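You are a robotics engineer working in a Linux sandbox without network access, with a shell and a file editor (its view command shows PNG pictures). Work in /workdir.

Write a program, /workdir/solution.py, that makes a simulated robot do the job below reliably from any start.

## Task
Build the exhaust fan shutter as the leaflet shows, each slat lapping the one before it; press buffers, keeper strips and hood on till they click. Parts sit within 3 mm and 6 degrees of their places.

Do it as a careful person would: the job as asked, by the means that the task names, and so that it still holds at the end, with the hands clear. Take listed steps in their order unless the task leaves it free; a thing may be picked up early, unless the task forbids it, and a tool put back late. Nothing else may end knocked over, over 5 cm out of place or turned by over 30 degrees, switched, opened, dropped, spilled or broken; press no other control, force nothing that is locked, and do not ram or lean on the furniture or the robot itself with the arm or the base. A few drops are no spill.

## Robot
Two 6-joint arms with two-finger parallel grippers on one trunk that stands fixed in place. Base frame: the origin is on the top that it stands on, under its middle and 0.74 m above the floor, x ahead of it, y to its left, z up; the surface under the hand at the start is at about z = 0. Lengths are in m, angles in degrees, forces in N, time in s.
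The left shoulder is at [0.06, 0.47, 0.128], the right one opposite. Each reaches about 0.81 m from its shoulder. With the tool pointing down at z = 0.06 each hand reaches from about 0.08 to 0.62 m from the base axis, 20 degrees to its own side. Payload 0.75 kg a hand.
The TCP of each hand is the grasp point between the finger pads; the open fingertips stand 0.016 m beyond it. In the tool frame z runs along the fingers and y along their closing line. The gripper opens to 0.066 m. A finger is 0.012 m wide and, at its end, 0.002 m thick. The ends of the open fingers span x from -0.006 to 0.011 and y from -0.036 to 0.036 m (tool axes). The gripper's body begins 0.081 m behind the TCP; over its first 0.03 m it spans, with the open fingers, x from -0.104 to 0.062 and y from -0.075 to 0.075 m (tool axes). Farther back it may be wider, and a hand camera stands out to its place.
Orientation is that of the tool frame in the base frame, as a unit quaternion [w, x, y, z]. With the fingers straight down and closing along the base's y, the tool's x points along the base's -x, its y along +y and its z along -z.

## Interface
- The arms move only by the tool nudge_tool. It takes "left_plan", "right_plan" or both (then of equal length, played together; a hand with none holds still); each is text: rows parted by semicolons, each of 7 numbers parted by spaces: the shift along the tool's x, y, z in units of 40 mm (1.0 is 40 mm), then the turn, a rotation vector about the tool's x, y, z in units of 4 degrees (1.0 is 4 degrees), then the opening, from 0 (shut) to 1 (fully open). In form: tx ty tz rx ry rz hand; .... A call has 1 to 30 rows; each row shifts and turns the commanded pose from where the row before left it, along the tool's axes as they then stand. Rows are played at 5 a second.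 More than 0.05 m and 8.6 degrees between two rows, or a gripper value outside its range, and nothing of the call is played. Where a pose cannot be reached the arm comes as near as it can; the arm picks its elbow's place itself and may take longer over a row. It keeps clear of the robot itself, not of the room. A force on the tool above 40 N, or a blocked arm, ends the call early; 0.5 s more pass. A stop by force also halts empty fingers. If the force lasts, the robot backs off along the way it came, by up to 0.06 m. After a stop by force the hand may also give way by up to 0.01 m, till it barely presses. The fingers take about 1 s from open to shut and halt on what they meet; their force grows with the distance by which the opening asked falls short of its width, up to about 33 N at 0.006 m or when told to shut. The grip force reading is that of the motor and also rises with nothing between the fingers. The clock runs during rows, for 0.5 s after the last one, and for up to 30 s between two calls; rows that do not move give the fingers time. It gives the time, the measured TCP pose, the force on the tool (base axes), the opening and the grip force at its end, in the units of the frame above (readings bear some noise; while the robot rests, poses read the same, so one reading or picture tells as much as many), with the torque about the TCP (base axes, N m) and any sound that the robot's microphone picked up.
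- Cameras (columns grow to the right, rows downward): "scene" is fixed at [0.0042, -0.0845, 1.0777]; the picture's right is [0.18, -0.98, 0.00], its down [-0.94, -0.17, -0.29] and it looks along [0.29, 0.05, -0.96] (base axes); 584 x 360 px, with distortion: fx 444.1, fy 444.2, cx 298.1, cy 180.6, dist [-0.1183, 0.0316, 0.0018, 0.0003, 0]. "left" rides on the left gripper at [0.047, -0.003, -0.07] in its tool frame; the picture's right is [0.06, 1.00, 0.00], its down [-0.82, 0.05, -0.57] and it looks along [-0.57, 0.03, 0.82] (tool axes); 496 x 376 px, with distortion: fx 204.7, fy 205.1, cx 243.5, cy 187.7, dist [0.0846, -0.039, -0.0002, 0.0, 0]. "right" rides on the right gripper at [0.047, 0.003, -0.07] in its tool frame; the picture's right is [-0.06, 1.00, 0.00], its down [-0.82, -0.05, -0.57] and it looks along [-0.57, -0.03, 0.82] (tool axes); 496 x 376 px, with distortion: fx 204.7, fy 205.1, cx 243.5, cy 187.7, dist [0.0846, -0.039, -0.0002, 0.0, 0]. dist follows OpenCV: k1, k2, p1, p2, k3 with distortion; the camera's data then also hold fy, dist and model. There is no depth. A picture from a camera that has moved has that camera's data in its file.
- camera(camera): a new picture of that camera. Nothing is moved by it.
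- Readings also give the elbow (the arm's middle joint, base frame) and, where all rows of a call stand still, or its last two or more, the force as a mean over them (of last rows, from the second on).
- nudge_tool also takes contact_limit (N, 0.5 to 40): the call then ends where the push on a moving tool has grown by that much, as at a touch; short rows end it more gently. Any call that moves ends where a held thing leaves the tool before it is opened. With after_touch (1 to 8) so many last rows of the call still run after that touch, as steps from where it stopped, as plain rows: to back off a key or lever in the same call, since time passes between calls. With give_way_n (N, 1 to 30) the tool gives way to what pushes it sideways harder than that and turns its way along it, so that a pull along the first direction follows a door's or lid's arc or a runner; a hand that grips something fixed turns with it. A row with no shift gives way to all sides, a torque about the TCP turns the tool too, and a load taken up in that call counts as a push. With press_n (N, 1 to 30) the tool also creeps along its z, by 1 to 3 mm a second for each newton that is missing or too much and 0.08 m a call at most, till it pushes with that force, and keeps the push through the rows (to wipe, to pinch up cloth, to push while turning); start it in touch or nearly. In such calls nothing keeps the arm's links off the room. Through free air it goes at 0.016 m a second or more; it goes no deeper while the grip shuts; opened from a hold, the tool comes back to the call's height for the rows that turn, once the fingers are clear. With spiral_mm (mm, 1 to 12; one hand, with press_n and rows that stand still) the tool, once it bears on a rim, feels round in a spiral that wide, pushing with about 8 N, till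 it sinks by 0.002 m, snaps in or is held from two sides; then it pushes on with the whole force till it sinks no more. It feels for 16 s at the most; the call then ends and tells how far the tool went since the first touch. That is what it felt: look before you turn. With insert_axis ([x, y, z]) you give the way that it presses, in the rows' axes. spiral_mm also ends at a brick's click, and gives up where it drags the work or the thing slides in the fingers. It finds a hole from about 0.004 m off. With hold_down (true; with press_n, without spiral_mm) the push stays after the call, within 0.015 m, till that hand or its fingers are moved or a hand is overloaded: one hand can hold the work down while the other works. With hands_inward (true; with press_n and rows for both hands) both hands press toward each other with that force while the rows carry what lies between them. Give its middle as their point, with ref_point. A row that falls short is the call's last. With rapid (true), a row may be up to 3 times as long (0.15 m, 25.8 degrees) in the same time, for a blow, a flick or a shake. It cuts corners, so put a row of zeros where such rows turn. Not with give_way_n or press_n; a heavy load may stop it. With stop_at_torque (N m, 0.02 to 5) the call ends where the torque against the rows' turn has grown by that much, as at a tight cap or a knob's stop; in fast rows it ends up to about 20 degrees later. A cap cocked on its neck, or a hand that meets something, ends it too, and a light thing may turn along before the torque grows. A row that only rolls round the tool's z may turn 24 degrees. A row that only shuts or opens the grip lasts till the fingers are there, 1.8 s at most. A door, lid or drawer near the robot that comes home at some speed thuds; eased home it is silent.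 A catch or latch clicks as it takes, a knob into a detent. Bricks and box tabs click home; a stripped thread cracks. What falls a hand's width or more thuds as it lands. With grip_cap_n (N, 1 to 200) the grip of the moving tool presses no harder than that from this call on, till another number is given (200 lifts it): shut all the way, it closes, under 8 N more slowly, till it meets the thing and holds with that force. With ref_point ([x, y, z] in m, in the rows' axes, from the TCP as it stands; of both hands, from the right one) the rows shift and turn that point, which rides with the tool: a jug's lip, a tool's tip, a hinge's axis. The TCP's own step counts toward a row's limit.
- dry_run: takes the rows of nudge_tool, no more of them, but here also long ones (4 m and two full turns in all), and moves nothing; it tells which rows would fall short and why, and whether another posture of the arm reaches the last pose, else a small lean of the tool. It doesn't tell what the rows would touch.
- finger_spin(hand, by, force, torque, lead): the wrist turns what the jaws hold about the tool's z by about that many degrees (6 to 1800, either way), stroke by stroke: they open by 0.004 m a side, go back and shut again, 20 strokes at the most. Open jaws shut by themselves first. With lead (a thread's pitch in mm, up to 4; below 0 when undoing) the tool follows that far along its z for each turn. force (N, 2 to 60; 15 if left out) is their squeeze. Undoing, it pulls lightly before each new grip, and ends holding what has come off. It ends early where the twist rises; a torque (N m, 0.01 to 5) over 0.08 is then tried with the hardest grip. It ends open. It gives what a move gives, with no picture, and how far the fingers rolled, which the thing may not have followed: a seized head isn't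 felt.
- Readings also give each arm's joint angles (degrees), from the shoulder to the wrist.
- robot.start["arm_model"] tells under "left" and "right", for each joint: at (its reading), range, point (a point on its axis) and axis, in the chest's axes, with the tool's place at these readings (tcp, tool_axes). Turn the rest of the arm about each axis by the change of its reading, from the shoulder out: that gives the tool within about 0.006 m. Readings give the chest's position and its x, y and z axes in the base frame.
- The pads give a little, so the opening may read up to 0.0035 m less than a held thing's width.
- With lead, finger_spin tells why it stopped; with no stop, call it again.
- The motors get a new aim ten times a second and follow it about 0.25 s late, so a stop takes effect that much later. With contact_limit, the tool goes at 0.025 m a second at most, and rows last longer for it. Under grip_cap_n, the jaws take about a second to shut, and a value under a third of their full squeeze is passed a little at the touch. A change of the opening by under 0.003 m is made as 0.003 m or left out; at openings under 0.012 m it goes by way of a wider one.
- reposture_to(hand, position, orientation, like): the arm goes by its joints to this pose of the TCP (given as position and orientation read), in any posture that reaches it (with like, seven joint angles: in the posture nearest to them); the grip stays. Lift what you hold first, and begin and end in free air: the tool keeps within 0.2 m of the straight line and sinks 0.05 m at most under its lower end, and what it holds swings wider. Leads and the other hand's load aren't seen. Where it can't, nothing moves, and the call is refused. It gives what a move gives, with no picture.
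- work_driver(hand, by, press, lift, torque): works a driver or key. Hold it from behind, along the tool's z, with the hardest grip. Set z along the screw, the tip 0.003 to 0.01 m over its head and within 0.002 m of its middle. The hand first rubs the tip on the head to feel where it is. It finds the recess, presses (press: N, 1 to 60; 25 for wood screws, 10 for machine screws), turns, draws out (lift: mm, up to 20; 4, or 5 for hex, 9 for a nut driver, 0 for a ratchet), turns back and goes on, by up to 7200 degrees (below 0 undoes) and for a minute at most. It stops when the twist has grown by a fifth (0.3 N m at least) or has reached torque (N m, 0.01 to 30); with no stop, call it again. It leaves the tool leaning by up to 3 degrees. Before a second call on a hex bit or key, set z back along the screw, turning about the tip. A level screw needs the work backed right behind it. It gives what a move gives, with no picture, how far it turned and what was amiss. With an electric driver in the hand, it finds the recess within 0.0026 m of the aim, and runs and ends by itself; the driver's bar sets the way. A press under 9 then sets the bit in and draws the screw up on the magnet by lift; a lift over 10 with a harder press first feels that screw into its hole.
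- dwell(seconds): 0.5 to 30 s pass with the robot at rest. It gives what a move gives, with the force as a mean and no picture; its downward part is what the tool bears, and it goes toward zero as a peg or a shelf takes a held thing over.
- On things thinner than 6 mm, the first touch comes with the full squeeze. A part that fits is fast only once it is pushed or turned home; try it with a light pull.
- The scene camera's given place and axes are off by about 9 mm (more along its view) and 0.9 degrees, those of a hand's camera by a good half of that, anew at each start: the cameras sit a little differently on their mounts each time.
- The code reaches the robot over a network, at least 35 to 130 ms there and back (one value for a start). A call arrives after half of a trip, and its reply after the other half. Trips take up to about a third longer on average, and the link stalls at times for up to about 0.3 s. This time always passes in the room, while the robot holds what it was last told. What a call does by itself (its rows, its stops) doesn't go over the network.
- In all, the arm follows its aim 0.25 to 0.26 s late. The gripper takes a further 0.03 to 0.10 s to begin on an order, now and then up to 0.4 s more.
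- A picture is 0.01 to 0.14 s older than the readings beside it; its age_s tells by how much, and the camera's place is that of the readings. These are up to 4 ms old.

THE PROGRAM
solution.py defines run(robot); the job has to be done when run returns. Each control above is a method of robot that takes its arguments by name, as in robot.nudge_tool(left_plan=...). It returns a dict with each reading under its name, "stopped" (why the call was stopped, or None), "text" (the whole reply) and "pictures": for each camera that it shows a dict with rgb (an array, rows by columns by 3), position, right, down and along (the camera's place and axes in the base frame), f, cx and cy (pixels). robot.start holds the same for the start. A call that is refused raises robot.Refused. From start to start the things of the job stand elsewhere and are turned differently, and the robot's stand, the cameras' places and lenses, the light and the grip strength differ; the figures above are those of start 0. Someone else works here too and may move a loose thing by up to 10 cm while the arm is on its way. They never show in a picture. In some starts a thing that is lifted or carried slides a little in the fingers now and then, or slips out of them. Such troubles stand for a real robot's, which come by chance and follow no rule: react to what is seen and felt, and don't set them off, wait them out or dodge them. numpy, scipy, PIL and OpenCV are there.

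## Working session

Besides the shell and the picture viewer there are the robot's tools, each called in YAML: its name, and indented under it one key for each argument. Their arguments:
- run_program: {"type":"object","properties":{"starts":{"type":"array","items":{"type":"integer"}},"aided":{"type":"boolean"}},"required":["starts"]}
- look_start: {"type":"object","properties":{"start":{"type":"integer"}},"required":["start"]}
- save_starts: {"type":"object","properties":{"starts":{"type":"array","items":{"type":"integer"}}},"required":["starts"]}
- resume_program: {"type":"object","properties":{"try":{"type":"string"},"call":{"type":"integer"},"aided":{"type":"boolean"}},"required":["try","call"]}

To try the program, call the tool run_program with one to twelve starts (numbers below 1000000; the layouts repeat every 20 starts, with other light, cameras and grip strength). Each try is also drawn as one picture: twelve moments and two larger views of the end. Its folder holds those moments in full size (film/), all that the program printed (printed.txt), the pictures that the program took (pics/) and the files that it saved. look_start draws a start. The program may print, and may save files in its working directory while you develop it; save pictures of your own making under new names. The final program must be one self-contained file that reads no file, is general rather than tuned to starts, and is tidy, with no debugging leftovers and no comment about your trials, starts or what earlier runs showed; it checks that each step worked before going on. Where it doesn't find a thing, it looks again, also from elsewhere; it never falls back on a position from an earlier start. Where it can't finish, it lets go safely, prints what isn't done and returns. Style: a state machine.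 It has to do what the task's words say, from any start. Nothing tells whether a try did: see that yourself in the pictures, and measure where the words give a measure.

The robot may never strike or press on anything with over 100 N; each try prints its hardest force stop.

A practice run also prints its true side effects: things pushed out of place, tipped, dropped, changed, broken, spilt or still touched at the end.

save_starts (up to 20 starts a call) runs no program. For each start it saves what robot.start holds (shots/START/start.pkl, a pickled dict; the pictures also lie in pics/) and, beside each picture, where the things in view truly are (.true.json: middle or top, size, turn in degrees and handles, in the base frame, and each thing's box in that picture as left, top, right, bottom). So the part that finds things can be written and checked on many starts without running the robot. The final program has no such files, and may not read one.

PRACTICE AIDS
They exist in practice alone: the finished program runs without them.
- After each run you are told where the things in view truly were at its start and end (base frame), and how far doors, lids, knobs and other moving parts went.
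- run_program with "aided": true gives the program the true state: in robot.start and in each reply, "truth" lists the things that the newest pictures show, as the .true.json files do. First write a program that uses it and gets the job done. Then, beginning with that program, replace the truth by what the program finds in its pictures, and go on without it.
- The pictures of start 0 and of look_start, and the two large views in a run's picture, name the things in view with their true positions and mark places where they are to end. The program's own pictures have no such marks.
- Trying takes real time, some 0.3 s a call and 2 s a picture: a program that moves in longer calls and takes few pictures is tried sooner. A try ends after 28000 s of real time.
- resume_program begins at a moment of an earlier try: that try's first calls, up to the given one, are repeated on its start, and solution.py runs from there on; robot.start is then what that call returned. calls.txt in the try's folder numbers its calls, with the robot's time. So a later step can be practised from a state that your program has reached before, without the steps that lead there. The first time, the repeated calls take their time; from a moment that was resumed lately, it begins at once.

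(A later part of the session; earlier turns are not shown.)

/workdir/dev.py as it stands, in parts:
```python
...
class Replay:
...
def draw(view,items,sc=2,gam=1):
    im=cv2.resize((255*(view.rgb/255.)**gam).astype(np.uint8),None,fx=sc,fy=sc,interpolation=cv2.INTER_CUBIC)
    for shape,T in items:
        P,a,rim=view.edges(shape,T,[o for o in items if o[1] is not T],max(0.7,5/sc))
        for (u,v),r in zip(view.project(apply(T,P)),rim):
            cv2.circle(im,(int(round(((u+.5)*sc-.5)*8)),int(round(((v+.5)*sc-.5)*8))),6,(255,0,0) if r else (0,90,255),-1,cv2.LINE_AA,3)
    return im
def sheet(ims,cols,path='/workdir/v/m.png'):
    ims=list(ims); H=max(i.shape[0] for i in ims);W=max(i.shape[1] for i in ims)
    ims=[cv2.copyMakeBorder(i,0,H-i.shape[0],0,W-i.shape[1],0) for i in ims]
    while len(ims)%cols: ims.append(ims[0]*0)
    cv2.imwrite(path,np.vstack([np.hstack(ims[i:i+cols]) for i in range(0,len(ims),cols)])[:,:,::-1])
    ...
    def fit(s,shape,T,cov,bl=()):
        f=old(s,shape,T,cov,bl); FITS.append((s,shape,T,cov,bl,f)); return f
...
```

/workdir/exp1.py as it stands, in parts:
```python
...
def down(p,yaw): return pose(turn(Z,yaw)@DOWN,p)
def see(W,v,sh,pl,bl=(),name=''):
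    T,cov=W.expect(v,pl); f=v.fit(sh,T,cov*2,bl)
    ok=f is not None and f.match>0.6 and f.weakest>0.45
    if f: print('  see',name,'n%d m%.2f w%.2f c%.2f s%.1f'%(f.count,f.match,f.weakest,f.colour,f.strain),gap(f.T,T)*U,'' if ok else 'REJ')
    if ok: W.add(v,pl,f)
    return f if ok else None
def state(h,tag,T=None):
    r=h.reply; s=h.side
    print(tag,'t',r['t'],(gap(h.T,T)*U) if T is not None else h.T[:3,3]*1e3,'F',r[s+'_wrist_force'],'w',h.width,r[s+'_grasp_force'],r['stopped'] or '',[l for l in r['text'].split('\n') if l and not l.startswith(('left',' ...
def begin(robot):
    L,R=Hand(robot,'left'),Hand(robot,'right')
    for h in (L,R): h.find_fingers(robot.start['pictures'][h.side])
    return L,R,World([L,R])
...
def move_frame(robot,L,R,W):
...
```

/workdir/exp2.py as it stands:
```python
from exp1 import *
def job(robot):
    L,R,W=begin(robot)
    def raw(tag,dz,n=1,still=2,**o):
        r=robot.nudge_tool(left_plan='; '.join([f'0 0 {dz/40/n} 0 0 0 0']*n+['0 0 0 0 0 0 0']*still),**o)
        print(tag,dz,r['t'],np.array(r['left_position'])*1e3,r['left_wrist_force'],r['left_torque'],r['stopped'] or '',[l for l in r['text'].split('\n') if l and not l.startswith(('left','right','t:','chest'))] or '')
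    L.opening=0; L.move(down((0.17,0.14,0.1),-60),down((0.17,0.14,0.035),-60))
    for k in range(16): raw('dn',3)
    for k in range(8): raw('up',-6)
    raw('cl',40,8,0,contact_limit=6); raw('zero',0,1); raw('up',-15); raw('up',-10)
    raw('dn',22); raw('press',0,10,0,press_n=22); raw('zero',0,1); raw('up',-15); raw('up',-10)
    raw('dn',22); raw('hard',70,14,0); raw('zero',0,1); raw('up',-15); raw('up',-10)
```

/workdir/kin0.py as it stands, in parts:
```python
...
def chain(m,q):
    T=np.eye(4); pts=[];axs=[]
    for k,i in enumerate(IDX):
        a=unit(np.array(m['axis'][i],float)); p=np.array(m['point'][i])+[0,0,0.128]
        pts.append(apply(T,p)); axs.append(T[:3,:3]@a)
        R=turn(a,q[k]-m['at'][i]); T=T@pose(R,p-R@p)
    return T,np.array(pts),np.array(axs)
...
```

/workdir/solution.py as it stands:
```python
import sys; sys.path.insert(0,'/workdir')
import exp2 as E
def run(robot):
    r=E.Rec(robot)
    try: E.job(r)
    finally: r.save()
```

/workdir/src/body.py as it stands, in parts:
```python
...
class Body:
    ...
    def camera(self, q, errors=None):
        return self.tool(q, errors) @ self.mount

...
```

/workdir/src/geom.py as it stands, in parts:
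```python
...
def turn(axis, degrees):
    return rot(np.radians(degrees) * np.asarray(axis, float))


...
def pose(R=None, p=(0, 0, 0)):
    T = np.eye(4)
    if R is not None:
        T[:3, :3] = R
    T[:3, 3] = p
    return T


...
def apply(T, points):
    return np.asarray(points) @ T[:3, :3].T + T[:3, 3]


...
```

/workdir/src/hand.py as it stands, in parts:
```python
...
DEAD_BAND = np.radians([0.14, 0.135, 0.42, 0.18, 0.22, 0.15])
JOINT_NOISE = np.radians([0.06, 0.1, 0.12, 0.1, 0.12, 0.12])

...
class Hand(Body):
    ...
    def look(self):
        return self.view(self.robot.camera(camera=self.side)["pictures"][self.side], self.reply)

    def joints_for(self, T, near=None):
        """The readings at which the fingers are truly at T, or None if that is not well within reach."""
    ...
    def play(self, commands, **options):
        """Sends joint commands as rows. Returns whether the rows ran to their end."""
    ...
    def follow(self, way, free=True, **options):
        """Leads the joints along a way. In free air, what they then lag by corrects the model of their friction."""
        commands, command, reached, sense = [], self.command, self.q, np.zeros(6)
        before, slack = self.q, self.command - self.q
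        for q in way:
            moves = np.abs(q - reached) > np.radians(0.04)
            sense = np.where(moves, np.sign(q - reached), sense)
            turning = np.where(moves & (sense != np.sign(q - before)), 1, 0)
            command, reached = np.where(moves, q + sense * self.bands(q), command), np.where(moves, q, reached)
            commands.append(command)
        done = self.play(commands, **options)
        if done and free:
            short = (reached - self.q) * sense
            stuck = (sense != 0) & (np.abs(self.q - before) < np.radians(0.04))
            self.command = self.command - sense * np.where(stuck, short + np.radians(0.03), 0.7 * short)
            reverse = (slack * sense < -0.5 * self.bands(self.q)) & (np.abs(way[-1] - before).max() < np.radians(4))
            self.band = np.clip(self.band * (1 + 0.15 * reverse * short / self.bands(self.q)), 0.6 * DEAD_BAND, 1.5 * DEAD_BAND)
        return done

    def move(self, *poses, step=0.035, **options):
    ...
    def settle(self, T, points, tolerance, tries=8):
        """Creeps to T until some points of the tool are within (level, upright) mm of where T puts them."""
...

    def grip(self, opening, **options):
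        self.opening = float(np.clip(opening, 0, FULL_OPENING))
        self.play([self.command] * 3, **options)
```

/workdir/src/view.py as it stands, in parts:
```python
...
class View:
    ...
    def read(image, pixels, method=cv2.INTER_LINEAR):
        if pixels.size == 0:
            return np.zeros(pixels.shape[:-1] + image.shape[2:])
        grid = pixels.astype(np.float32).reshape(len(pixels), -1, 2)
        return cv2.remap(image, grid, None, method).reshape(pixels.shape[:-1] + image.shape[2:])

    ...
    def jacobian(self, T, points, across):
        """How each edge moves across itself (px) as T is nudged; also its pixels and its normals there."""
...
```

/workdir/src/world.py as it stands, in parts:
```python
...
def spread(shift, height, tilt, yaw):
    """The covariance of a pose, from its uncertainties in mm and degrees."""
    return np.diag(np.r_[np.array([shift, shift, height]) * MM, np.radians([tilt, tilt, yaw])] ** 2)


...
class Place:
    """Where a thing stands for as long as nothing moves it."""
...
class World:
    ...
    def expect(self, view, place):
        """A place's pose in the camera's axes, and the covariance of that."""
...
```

```bash
cd /workdir; python - <<'E'
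s=open('src/hand.py').read()
s=s.replace("            turning = np.where(moves & (sense != np.sign(q - before)), 1, 0)\n","")
s=s.replace("JOINT_NOISE =","STIFFNESS = np.array([340.0, 340, 340, 110, 110, 110])\nJOINT_NOISE =")
s=s.replace("""    def grip(self""","""    def push(self, force, rows=4):
        \"\"\"Bears with a force (base axes) on what the tool touches.\"\"\"
        goal = self.q + self.chain.jacobian(self.q)[:3].T @ force / STIFFNESS
        return self.play([self.command + (goal - self.command) * min(1, (k + 1) / (rows - 1)) for k in range(rows)])

    def grip(self""")
open('src/hand.py','w').write(s)
E
cat > exp3.py <<'E'
from exp1 import *
up=lambda T,z: pose(p=(0,0,z))@T
def grasp(x,y,tip,yaw,lean=0):
    R=turn(Z,yaw)@DOWN@turn(Y,lean)
    return pose(R,np.array([x,y,tip])*MM)@pose(p=(-0.0025,0,-TIP))
def seat(x,y,z,yaw=0): return pose(turn(Z,yaw),np.array([x,y,z])*MM)
IMS=[]
def shot(v,items): IMS.append(draw(v,items,2)); cv2.imwrite('o%02d.png'%len(IMS),IMS[-1][:,:,::-1])
def choose(h,cands,pairs):
    best=None
    for cost,G in cands:
        for P,S in pairs:
            qs=[h.joints_for(up(F@G,z)) for F in (P.T,S) for z in (0,0.06)]
            if all(q is not None for q in qs):
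                c=cost+0.3*max(abs(q[5]) for q in qs)
                if best is None or c<best[0]: best=c,G,P,S
    return best[1:]
def pick(robot,W,h,sh,P,G,opening):
    h.opening=opening
    h.move(up(h.T,max(0,0.1-h.T[2,3])),up(P.T@G,0.07)); v=h.look(); f=see(W,v,sh,P,name='far')
    h.move(up(P.T@G,0.03)); v=h.look(); f=see(W,v,sh,P,name='near'); shot(v,[(sh,W.expect(v,P)[0])])
    h.settle(up(P.T@G,0.025),np.array([[0,0,TIP]]),(1.5,3),3)
    h.move(P.T@G,step=0.012); h.settle(P.T@G,np.array([[0,0,TIP]]),(1,0.8),4); state(h,'down',P.T@G)
    h.grip(0); state(h,'grip',P.T@G); held=inv(h.T)@P.T
    h.move(up(h.T,0.05),step=0.015)
    return inhand(h,h.look(),sh,held,(2,2,3,3))
def inhand(h,v,sh,held,sp):
    M=inv(h.mount); f=v.fit(sh,M@held,spread(*sp)); new=h.mount@f.T
    print('  held n%d m%.2f w%.2f c%.2f'%(f.count,f.match,f.weakest,f.colour),gap(new,held)*U); return new
def align(robot,W,h,sh,held,fr,S,placed,lift,pts,n=2):
    for k in range(n+1):
        v=h.look(); held=inhand(h,v,sh,held,(1,1,1.5,1.5)); C=inv(h.camera(v.q))
        bl=[(sh,inv(h.mount)@held)]+[(s,C@fr.T@T) for s,T in placed]
        f=see(W,v,FRAME,fr,bl,'frame')
        if f: print('  rel by picture',gap(inv(f.T)@inv(h.mount)@held,S)*U,'by model',gap(inv(fr.T)@h.T@held,S)*U)
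        if k==n: shot(v,bl+[(FRAME,C@fr.T)]); break
        T=up(fr.T@S@inv(held),lift)
        if k==0: h.move(T,step=0.012)
        i=len(robot.log); ok=h.settle(T,apply(held,np.array(pts)*MM),(0.5,1.2),8); print('  settle',ok,len(robot.log)-i,gap(h.T,T)*U)
    return held
def rel(h,tag,held,fr,S):
    r=h.reply; s=h.side
    print(tag,r['t'],gap(inv(fr.T)@h.T@held,S)*U,'F',r[s+'_wrist_force'],r[s+'_torque'],h.width,[l for l in r['text'].split('\n') if l and not l.startswith(('left','right','t:','chest'))] or '')
def place(robot,W,h,sh,held,fr,S,placed,lift,pts,opening,press=0,drop=0.0):
    h.move(up(h.T,max(0,0.11-h.T[2,3])),up(fr.T@S@inv(held),lift+0.035))
    held=align(robot,W,h,sh,held,fr,S,placed,lift,pts)
    T=fr.T@S@inv(held)
    for z in np.linspace(lift,drop,4)[1:]:
        h.move(up(T,z),step=0.004,free=False); rel(h,'in %.1f'%(z*1e3),held,fr,S)
    if press:
        for F in (8,16,24,32):
            h.push(-F*Z); rel(h,'push %d'%F,held,fr,S)
            if 'click' in h.reply['text']: break
    h.push(0*Z); h.grip(opening); rel(h,'open',held,fr,S)
    h.move(up(h.T,0.05),step=0.012); v=h.look(); C=inv(h.camera(v.q))
    f=v.fit(sh,C@fr.T@S,spread(2,2,3,2),[(FRAME,C@fr.T)]+[(s,C@fr.T@T) for s,T in placed]); print('  seated m%.2f'%f.match,gap(inv(C@fr.T)@f.T,S)*U)
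    shot(v,[(sh,f.T)]); placed.append((sh,S))
def things(robot,name):
    out=[]
    for n,k,r in robot.log:
        for t in r.get('truth') or []:
            if t['name']==name and all(np.linalg.norm(np.subtract(t['centre'],o['centre']))>0.01 for o in out): out.append(t)
    return out
def tplace(t,dz,dyaw=0): return Place(pose(turn(Z,t['yaw']+dyaw),np.array(t['centre'])-(0,0,dz*MM)),spread(4,1.5,1,3))
def job(robot):
    L,R,W=begin(robot); fr=move_frame(robot,L,R,W); placed=[]
    L.move(down((0.25,0.3,0.16),0))
    for p,yaw,tilt in (((0.24,-0.04,0.14),90,-15),((0.22,-0.03,0.12),0,0),((0.24,-0.05,0.14),170,0),((0.22,0.0,0.10),60,0)):
        R.move(down(p,yaw)@pose(turn(Y,tilt))); see(W,R.look(),FRAME,fr,name='frame')
    t=things(robot,'insect screen')[0]
    G,P,S=choose(R,[(abs(l)/10,grasp(15*s,0,6,90-90*s+180,l)) for s in (1,-1) for l in (0,10,-10)],[(tplace(t,8),seat(0,1.95,2.7,a)@fr.T*0+fr.T@seat(0,1.95,2.7,a)) for a in (0,180)])
    held=pick(robot,W,R,SCREEN,P,G,0.04); place(robot,W,R,SCREEN,held,fr,inv(fr.T)@S,placed,0.035,[(68,70,0),(-68,-70,0)],0.03)
    R.move(up(R.T,0.05),down((0.25,-0.22,0.2),0)); R.look()
    for t,x in zip(things(robot,'rubber buffer'),(40,-40)):
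        G,P,S=choose(R,[(abs(l)/10,grasp(0,0,2.5,0,l)) for l in (0,15,-15,22,-22)],[(tplace(t,6,a-t['yaw']),fr.T@seat(x,-79.4,17.8,b)) for a in (0,45,90) for b in (90,-90)])
        held=pick(robot,W,R,BUFFER,P,G,0.035); place(robot,W,R,BUFFER,held,fr,inv(fr.T)@S,placed,0.011,[(0,0,0)],0.03,1)
    R.move(up(R.T,0.05),down((0.25,-0.22,0.2),0))
E
sed -i 's/import exp2 as E/import exp3 as E/' solution.py
```

```text
(no output)
```

run_program:
  starts: [7]
  aided: true

```text
start 7: the program crashed; ended at 210 s after 156 calls; force stops 1, the hardest at 50 N; side effects: none; picture: runs/011_start7/film.png
truly, at the start (base frame, m): shutter frame middle [0.285, 0.072, 0.022], turned -101.0 degrees; shutter slat middle [0.198, 0.308, 0.024], turned -92.0 degrees; shutter slat middle [0.262, 0.306, 0.024], turned -92.0 degrees; shutter slat middle [0.326, 0.305, 0.024], turned -92.0 degrees; shutter slat middle [0.39, 0.303, 0.024], turned -92.0 degrees; shutter slat middle [0.454, 0.301, 0.024], turned -92.0 degrees; insect screen middle [0.365, -0.155, 0.024], turned -90.0 degrees; rubber buffer middle [0.263, -0.091, 0.015], turned -37.0 degrees; keeper strip middle [0.263, -0.416, 0.006], turned -58.0 degrees; keeper strip middle [0.254, -0.315, 0.015], turned -84.0 degrees; rain hood middle [0.475, -0.175, 0.027], turned -90.0 degrees; trim board middle [0.35, -0.205, 0.008], turned -90.0 degrees; brown plug middle [0.525, -0.218, 0.006], turned 0.0 degrees; slat board middle [0.326, 0.305, 0.011], turned -92.0 degrees; yellow plug middle [0.554, -0.218, 0.006], turned 0.0 degrees; brown lead middle [0.525, -0.345, 0.003]
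truly, at the end (base frame, m): shutter frame middle [0.224, 0.033, 0.022], turned 179.0 degrees; shutter slat middle [0.198, 0.308, 0.024], turned -92.0 degrees; shutter slat middle [0.262, 0.306, 0.024], turned -92.0 degrees; shutter slat middle [0.326, 0.305, 0.024], turned -92.0 degrees; shutter slat middle [0.39, 0.303, 0.024], turned -92.0 degrees; shutter slat middle [0.454, 0.301, 0.024], turned -92.0 degrees; insect screen middle [0.223, 0.031, 0.012], turned 179.0 degrees; rubber buffer middle [0.185, 0.112, 0.026], turned -4.0 degrees; rubber buffer middle [0.265, 0.111, 0.025], turned 166.0 degrees; keeper strip middle [0.263, -0.416, 0.006], turned -58.0 degrees; keeper strip middle [0.255, -0.315, 0.015], turned -84.0 degrees; rain hood middle [0.476, -0.175, 0.027], turned -90.0 degrees; slat board middle [0.326, 0.305, 0.011], turned -92.0 degrees; trim board middle [0.351, -0.205, 0.008], turned -90.0 degrees; leaflet middle [0.634, 0.102, 0.133], turned -92.0 degrees; orange work shirt middle [0.552, 0.542, 0.044], its own corners (two of the hem, then the upper outer ends) [[0.56, 0.448, 0.003], [0.533, 0.552, 0.002], [0.681, 0.461, 0.012], [0.493, 0.473, 0.001]], the middle of its top edge [0.584, 0.652, 0.004], 12% lying open
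0.6 -0.6]
  held n39 m0.88 w0.79 c0.70 [-0.4  0.   0.6 -0.7  1.2 -0.6]
  see frame n276 m0.89 w0.81 c0.98 s1.0 [ 0.3  0.1 -0.  -0.2 -0.1 -0.2] 
  rel by picture [-0.3  3.  36.3  0.1  1.1  0.3] by model [-1.3  1.2 36.4 -0.   1.2  0.4]
  settle True 2 [-0.2 -0.3 -0.4  0.   0.6 -0. ]
  held n39 m0.88 w0.83 c0.61 [-0.   0.   0.1  1.   0.7 -0.1]
  see frame n223 m0.89 w0.81 c1.00 s0.7 [-0.   0.4  0.2 -0.  -0.1 -0.1] 
  rel by picture [ 1.3  1.6 10.5 -0.6 -1.5  0.2] by model [ 0.4  0.1 10.6 -0.8 -1.5  0.3]
  settle True 0 [ 0.2 -0.4 -0.5  0.8  1.5  0.3]
  held n38 m0.86 w0.77 c0.59 [-0.  -0.1  0.1  0.2  0.  -0.2]
  see frame n230 m0.86 w0.76 c1.00 s0.5 [ 0.1  0.2 -0.1 -0.1 -0.1 -0.1] 
  rel by picture [ 1.3  1.4 11.2 -0.8 -1.6  0.4] by model [ 0.5  0.1 10.5 -0.9 -1.6  0.5]
in 7.3 196.8 [-0.4 -2.5  9.8 -0.6  0.3 -0.2] F [-0.5, -1.4, 0.4] [-0.09, 0.06, 0.01] 0.0109 ['stops so far: 1, the hardest at 50 N']
in 3.7 198.0 [ 0.7 -0.8  4.9 -0.3 -0.1 -0.1] F [0.0, 0.7, 4.0] [-0.08, 0.01, 0.02] 0.0109 ['stops so far: 1, the hardest at 50 N']
in 0.0 199.2 [-0.6 -0.4  1.9 -0.3 -0.1 -0.2] F [-0.9, -2.3, 0.4] [0.09, -0.03, 0.01] 0.0109 ['stops so far: 1, the hardest at 50 N']
push 8 200.6 [-0.7 -0.1  1.6 -0.1 -0.1 -0.3] F [-0.6, -2.5, -0.8] [0.13, -0.05, -0.03] 0.0109 ['stops so far: 1, the hardest at 50 N']
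push 16 202.0 [-0.6  0.8 -0.6 -0.  -0.1 -0.3] F [2.2, 4.0, 5.4] [0.06, -0.07, 0.0] 0.0109 ['stops so far: 1, the hardest at 50 N']
push 24 203.4 [-0.6  0.9 -0.9 -0.  -0.1 -0.3] F [2.3, 6.0, 15.5] [0.08, 0.04, -0.04] 0.0109 ['stops so far: 1, the hardest at 50 N']
push 32 204.8 [-0.6  1.  -1.9 -0.1 -0.  -0.4] F [3.1, 9.1, 18.7] [0.11, 0.03, 0.02] 0.0109 ['heard: snap', 'stops so far: 1, the hardest at 50 N']
open 208.4 [-1.1  1.9 -1.9  0.3  0.1 -0.9] F [-0.2, -1.7, -0.6] [0.08, 0.01, 0.0] 0.0299 ['stops so far: 1, the hardest at 50 N']
  seated m0.98 [ 0.3  2.   0.8  1.9 -0.6 -0.1]
Traceback (most recent call last):
  File "solution.py", line 5, in run
    try: E.job(r)
         ~~~~~^^^
  File "/workdir/exp3.py", line 77, in job
    R.move(up(R.T,0.05),down((0.25,-0.22,0.2),0))
    ~~~~~~^^^^^^^^^^^^^^^^^^^^^^^^^^^^^^^^^^^^^^^
  File "/workdir/src/hand.py", line 125, in move
    raise Trouble("a pose is out of reach")
src.hand.Trouble: a pose is out of reach
```

```bash
cd /workdir; cut -c1-220 runs/011_start7/printed.txt | sed -n '25,115p'; ls runs/011_start7; python - <<'E'
import cv2,glob
from dev import sheet
sheet([cv2.resize(cv2.imread(f)[:,:,::-1],None,fx=.66,fy=.66,interpolation=cv2.INTER_AREA) for f in sorted(glob.glob('runs/011_start7/o*.png'))],3)
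E
```

```text
err [ 0.1  0.3 -0.1 -1.   0.6  0.  -0.1  0.  -0.   0.   0.  -0.1  0.1  0.   0.1  0.  -0.2 -0.  -0.2 -0.1 -0. ] band [1.  1.  1.2 1.1 1.  1. ]
  see frame n655 m0.88 w0.82 c0.93 s0.7 [-3.8 -9.4 -7.1  1.7 -1.6  1.5] 
  see frame n438 m0.92 w0.73 c1.00 s0.8 [-0.8  1.   1.3  0.2 -0.2 -0.1] 
  see frame n577 m0.93 w0.89 c1.00 s0.6 [-0.4 -0.6 -0.7  0.3 -0.  -0.1] 
  see frame n607 m0.91 w0.77 c0.99 s0.4 [-0.1  0.1  0.1 -0.1  0.   0.1] 
  see far n366 m0.89 w0.77 c0.57 s0.9 [-2.   3.5  3.1  0.6  0.3 -0.4] 
  see near n477 m0.88 w0.75 c0.59 s0.3 [ 0.3  0.  -0.1  0.   0.  -0. ] 
down t 82.4 [ 0.2  0.3 -0.3 -0.1 -0.3 -0. ] F [1.6, 1.8, -1.7] w 0.04 0.1  
grip t 84.0 [-0.1  0.5 -0.1 -0.1 -0.2 -0. ] F [2.3, 1.6, 0.3] w 0.0109 32.7  
  held n455 m0.78 w0.66 c0.57 [ 1.  -0.  -0.2  0.1 -0.1  0.1]
  held n463 m0.84 w0.71 c0.86 [-0.1 -0.2 -0.1  0.   0.1  0.1]
  see frame n20 m0.97 w0.94 c1.00 s0.4 [ 0.2  0.2 -0.1  0.1  0.1  0. ] 
  rel by picture [ 1.2  0.9 65.7  1.1  0.1 -0.1] by model [ 1.1  0.9 65.7  1.   0.  -0.1]
  settle False 8 [-0.4 -0.7  0.3  0.2  0.   0.2]
  held n463 m0.85 w0.77 c0.79 [-0.1  0.   0.1  0.1 -0.1 -0. ]
  see frame n96 m0.86 w0.53 c0.99 s0.2 [-0.  -0.2  0.1  0.   0.   0. ] 
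  rel by picture [ 0.2  0.1 35.4 -0.1  0.   0.2] by model [ 0.3  0.5 35.3 -0.1  0.1  0.2]
  settle False 8 [-0.  -0.6  0.4  0.2 -0.2 -0. ]
  held n462 m0.83 w0.63 c0.79 [ 0.   0.  -0.1  0.1 -0.1 -0. ]
  see frame n104 m0.95 w0.85 c1.00 s0.2 [-0.1 -0.   0.  -0.  -0.   0. ] 
  rel by picture [ 0.1  0.2 35.4 -0.2  0.1  0.1] by model [-0.1  0.5 35.5 -0.1  0.2  0. ]
in 23.3 110.7 [ 1.   2.5 20.5  0.2 -0.4 -0. ] F [-0.6, -1.7, -0.4] [-0.01, 0.0, 0.02] 0.0109 
in 11.7 112.1 [ 1.2  3.1  9.1  0.4 -0.4 -0.2] F [-0.3, -0.1, 0.8] [-0.06, 0.07, 0.01] 0.0109 
in 0.0 113.5 [ 1.1  1.5  1.4  0.2 -0.3 -0.1] F [-0.5, -2.6, 7.9] [-0.16, 0.13, 0.04] 0.0109 
open 117.3 [ 0.7  1.5  1.4  0.2 -0.2 -0.1] F [0.6, 0.3, 0.2] [-0.03, 0.02, -0.02] 0.0299 
  seated m0.84 [ 0.8  0.9  0.8 -0.1 -0.5  0.1]
  see far n52 m0.86 w0.79 c0.51 s1.0 [ 1.   0.4  3.4 -0.3 -0.1 -0.3] 
  see near n68 m0.87 w0.82 c0.47 s0.5 [ 0.1 -0.4  0.8  0.2 -0.4  0.4] 
down t 134.3 [-0.1  0.8  1.  -0.  -0.4 -0.3] F [1.5, 1.7, 7.0] w 0.0349 0.4  
grip t 135.9 [-5.3  2.7  1.  -0.1 -0.1  0.5] F [-0.8, 2.6, 7.4] w 0.011 32.9  
  held n40 m0.80 w0.71 c0.64 [-0.   4.1 -0.7  7.1  3.4 -6.1]
  held n42 m0.76 w0.75 c0.68 [-0.9 -0.3  1.4  1.7 -0.3 -1.8]
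  see frame n262 m0.86 w0.75 c0.99 s1.0 [ 0.4 -0.3 -0.6  0.1 -0.2  0.1] 
  rel by picture [ 1.5 -2.5 40.9  0.5  2.3  1.4] by model [-0.6 -1.2 40.3  0.7  2.3  1.2]
  settle False 8 [-0.5  0.3  1.3  0.7  0.4  0. ]
  held n45 m0.77 w0.72 c0.71 [-0.7 -0.1  0.9  0.4 -0.3 -0.9]
  see frame n167 m0.93 w0.81 c1.00 s0.8 [-0.  -0.  -0.1  0.  -0.2  0.1] 
  rel by picture [ 2.7 -2.1 12.3 -1.3  0.3  1. ] by model [ 0.7 -1.5 11.8 -1.1  0.3  0.8]
  settle True 7 [-0.3 -0.5 -0.2  0.1 -0.   0.1]
  held n46 m0.70 w0.59 c0.73 [-0.5 -0.1  0.7  0.6  0.1 -1.1]
  see frame n155 m0.96 w0.89 c1.00 s0.9 [ 0.2 -0.2  0.5  0.1  0.1  0.1] 
  rel by picture [ 1.8 -0.9 11.2 -0.3  1.1  0.9] by model [ 0.2 -0.1 10.3 -0.1  1.   0.9]
in 7.3 159.6 [-0.  -0.4  6.3 -0.2  0.2 -0.2] F [0.5, 0.9, 1.0] [-0.07, 0.0, -0.01] 0.011 
in 3.7 160.6 [ 0.5 -0.3  4.9 -0.2 -0.   0. ] F [0.2, -3.2, 0.0] [-0.09, 0.02, 0.02] 0.011 
in 0.0 161.8 [-0.7 -1.6  3.9 -0.5  0.3 -0.2] F [0.4, -2.1, 6.8] [-0.08, -0.02, -0.01] 0.011 
push 8 163.2 [-0.9 -1.7  3.8 -0.6  0.3 -0.2] F [0.2, -1.5, 4.5] [0.04, 0.03, 0.04] 0.011 
push 16 164.6 [-1.4 -1.9  3.7 -0.7  0.5 -0.3] F [1.2, 2.0, 11.2] [0.01, 0.03, -0.01] 0.011 
push 24 166.0 [-2.5 -0.4 -1.6 -0.3  0.7 -0.4] F [1.3, 4.1, 12.0] [-0.05, -0.06, 0.0] 0.011 
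push 32 167.4 [-2.5 -0.4 -1.7 -0.3  0.7 -0.4] F [-0.4, 0.2, 20.3] [0.08, -0.11, -0.04] 0.011 
open 170.2 [ 1.9 -2.5  0.3 -0.4  0.6 -0.3] F [0.1, -0.9, -0.4] [-0.05, 0.03, 0.01] 0.0299 
  seated m0.98 [ 0.6  0.4 -0.7  1.7  0.2  0.1]
  see far n45 m0.99 w0.98 c0.97 s1.2 [ 0.8  0.5  3.1 -0.4  0.4  0.5] 
  see near n61 m0.99 w0.99 c0.97 s0.6 [ 0.1 -0.4  1.   0.1  0.  -0.1] 
down t 184.2 [-0.7  1.1  1.9  0.2  0.3 -0.2] F [-6.8, -5.6, 35.7] w 0.035 0.4  
grip t 185.0 [-0.4 -0.2  2.  -0.   0.3 -0.2] F [-0.9, -1.0, 0.1] w 0.0334 1.7 stopped in row 1 (right hand): the force on the tool passed its limit at 50 N (the readings are from after the stop); the commanded pose is no
  held n41 m0.95 w0.86 c0.90 [-1.2  0.1  1.  -0.2 -0.6 -0.6]
  held n39 m0.88 w0.79 c0.70 [-0.4  0.   0.6 -0.7  1.2 -0.6]
  see frame n276 m0.89 w0.81 c0.98 s1.0 [ 0.3  0.1 -0.  -0.2 -0.1 -0.2] 
  rel by picture [-0.3  3.  36.3  0.1  1.1  0.3] by model [-1.3  1.2 36.4 -0.   1.2  0.4]
  settle True 2 [-0.2 -0.3 -0.4  0.   0.6 -0. ]
  held n39 m0.88 w0.83 c0.61 [-0.   0.   0.1  1.   0.7 -0.1]
  see frame n223 m0.89 w0.81 c1.00 s0.7 [-0.   0.4  0.2 -0.  -0.1 -0.1] 
  rel by picture [ 1.3  1.6 10.5 -0.6 -1.5  0.2] by model [ 0.4  0.1 10.6 -0.8 -1.5  0.3]
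  settle True 0 [ 0.2 -0.4 -0.5  0.8  1.5  0.3]
  held n38 m0.86 w0.77 c0.59 [-0.  -0.1  0.1  0.2  0.  -0.2]
  see frame n230 m0.86 w0.76 c1.00 s0.5 [ 0.1  0.2 -0.1 -0.1 -0.1 -0.1] 
  rel by picture [ 1.3  1.4 11.2 -0.8 -1.6  0.4] by model [ 0.5  0.1 10.5 -0.9 -1.6  0.5]
in 7.3 196.8 [-0.4 -2.5  9.8 -0.6  0.3 -0.2] F [-0.5, -1.4, 0.4] [-0.09, 0.06, 0.01] 0.0109 ['stops so far: 1, the hardest at 50 N']
in 3.7 198.0 [ 0.7 -0.8  4.9 -0.3 -0.1 -0.1] F [0.0, 0.7, 4.0] [-0.08, 0.01, 0.02] 0.0109 ['stops so far: 1, the hardest at 50 N']
in 0.0 199.2 [-0.6 -0.4  1.9 -0.3 -0.1 -0.2] F [-0.9, -2.3, 0.4] [0.09, -0.03, 0.01] 0.0109 ['stops so far: 1, the hardest at 50 N']
push 8 200.6 [-0.7 -0.1  1.6 -0.1 -0.1 -0.3] F [-0.6, -2.5, -0.8] [0.13, -0.05, -0.03] 0.0109 ['stops so far: 1, the hardest at 50 N']
push 16 202.0 [-0.6  0.8 -0.6 -0.  -0.1 -0.3] F [2.2, 4.0, 5.4] [0.06, -0.07, 0.0] 0.0109 ['stops so far: 1, the hardest at 50 N']
push 24 203.4 [-0.6  0.9 -0.9 -0.  -0.1 -0.3] F [2.3, 6.0, 15.5] [0.08, 0.04, -0.04] 0.0109 ['stops so far: 1, the hardest at 50 N']
push 32 204.8 [-0.6  1.  -1.9 -0.1 -0.  -0.4] F [3.1, 9.1, 18.7] [0.11, 0.03, 0.02] 0.0109 ['heard: snap', 'stops so far: 1, the hardest at 50 N']
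open 208.4 [-1.1  1.9 -1.9  0.3  0.1 -0.9] F [-0.2, -1.7, -0.6] [0.08, 0.01, 0.0] 0.0299 ['stops so far: 1, the hardest at 50 N']
  seated m0.98 [ 0.3  2.   0.8  1.9 -0.6 -0.1]
Traceback (most recent call last):
  File "solution.py", line 5, in run
    try: E.job(r)
         ~~~~~^^^
  File "/workdir/exp3.py", line 77, in job
    R.move(up(R.T,0.05),down((0.25,-0.22,0.2),0))
    ~~~~~~^^^^^^^^^^^^^^^^^^^^^^^^^^^^^^^^^^^^^^^
  File "/workdir/src/hand.py", line 125, in move
    raise Trouble("a pose is out of reach")
src.hand.Trouble: a pose is out of reach
calls.txt
film
film.png
log.pkl
o01.png
o02.png
o03.png
o04.png
o05.png
o06.png
o07.png
o08.png
o09.png
pics
printed.txt
solution.py
```

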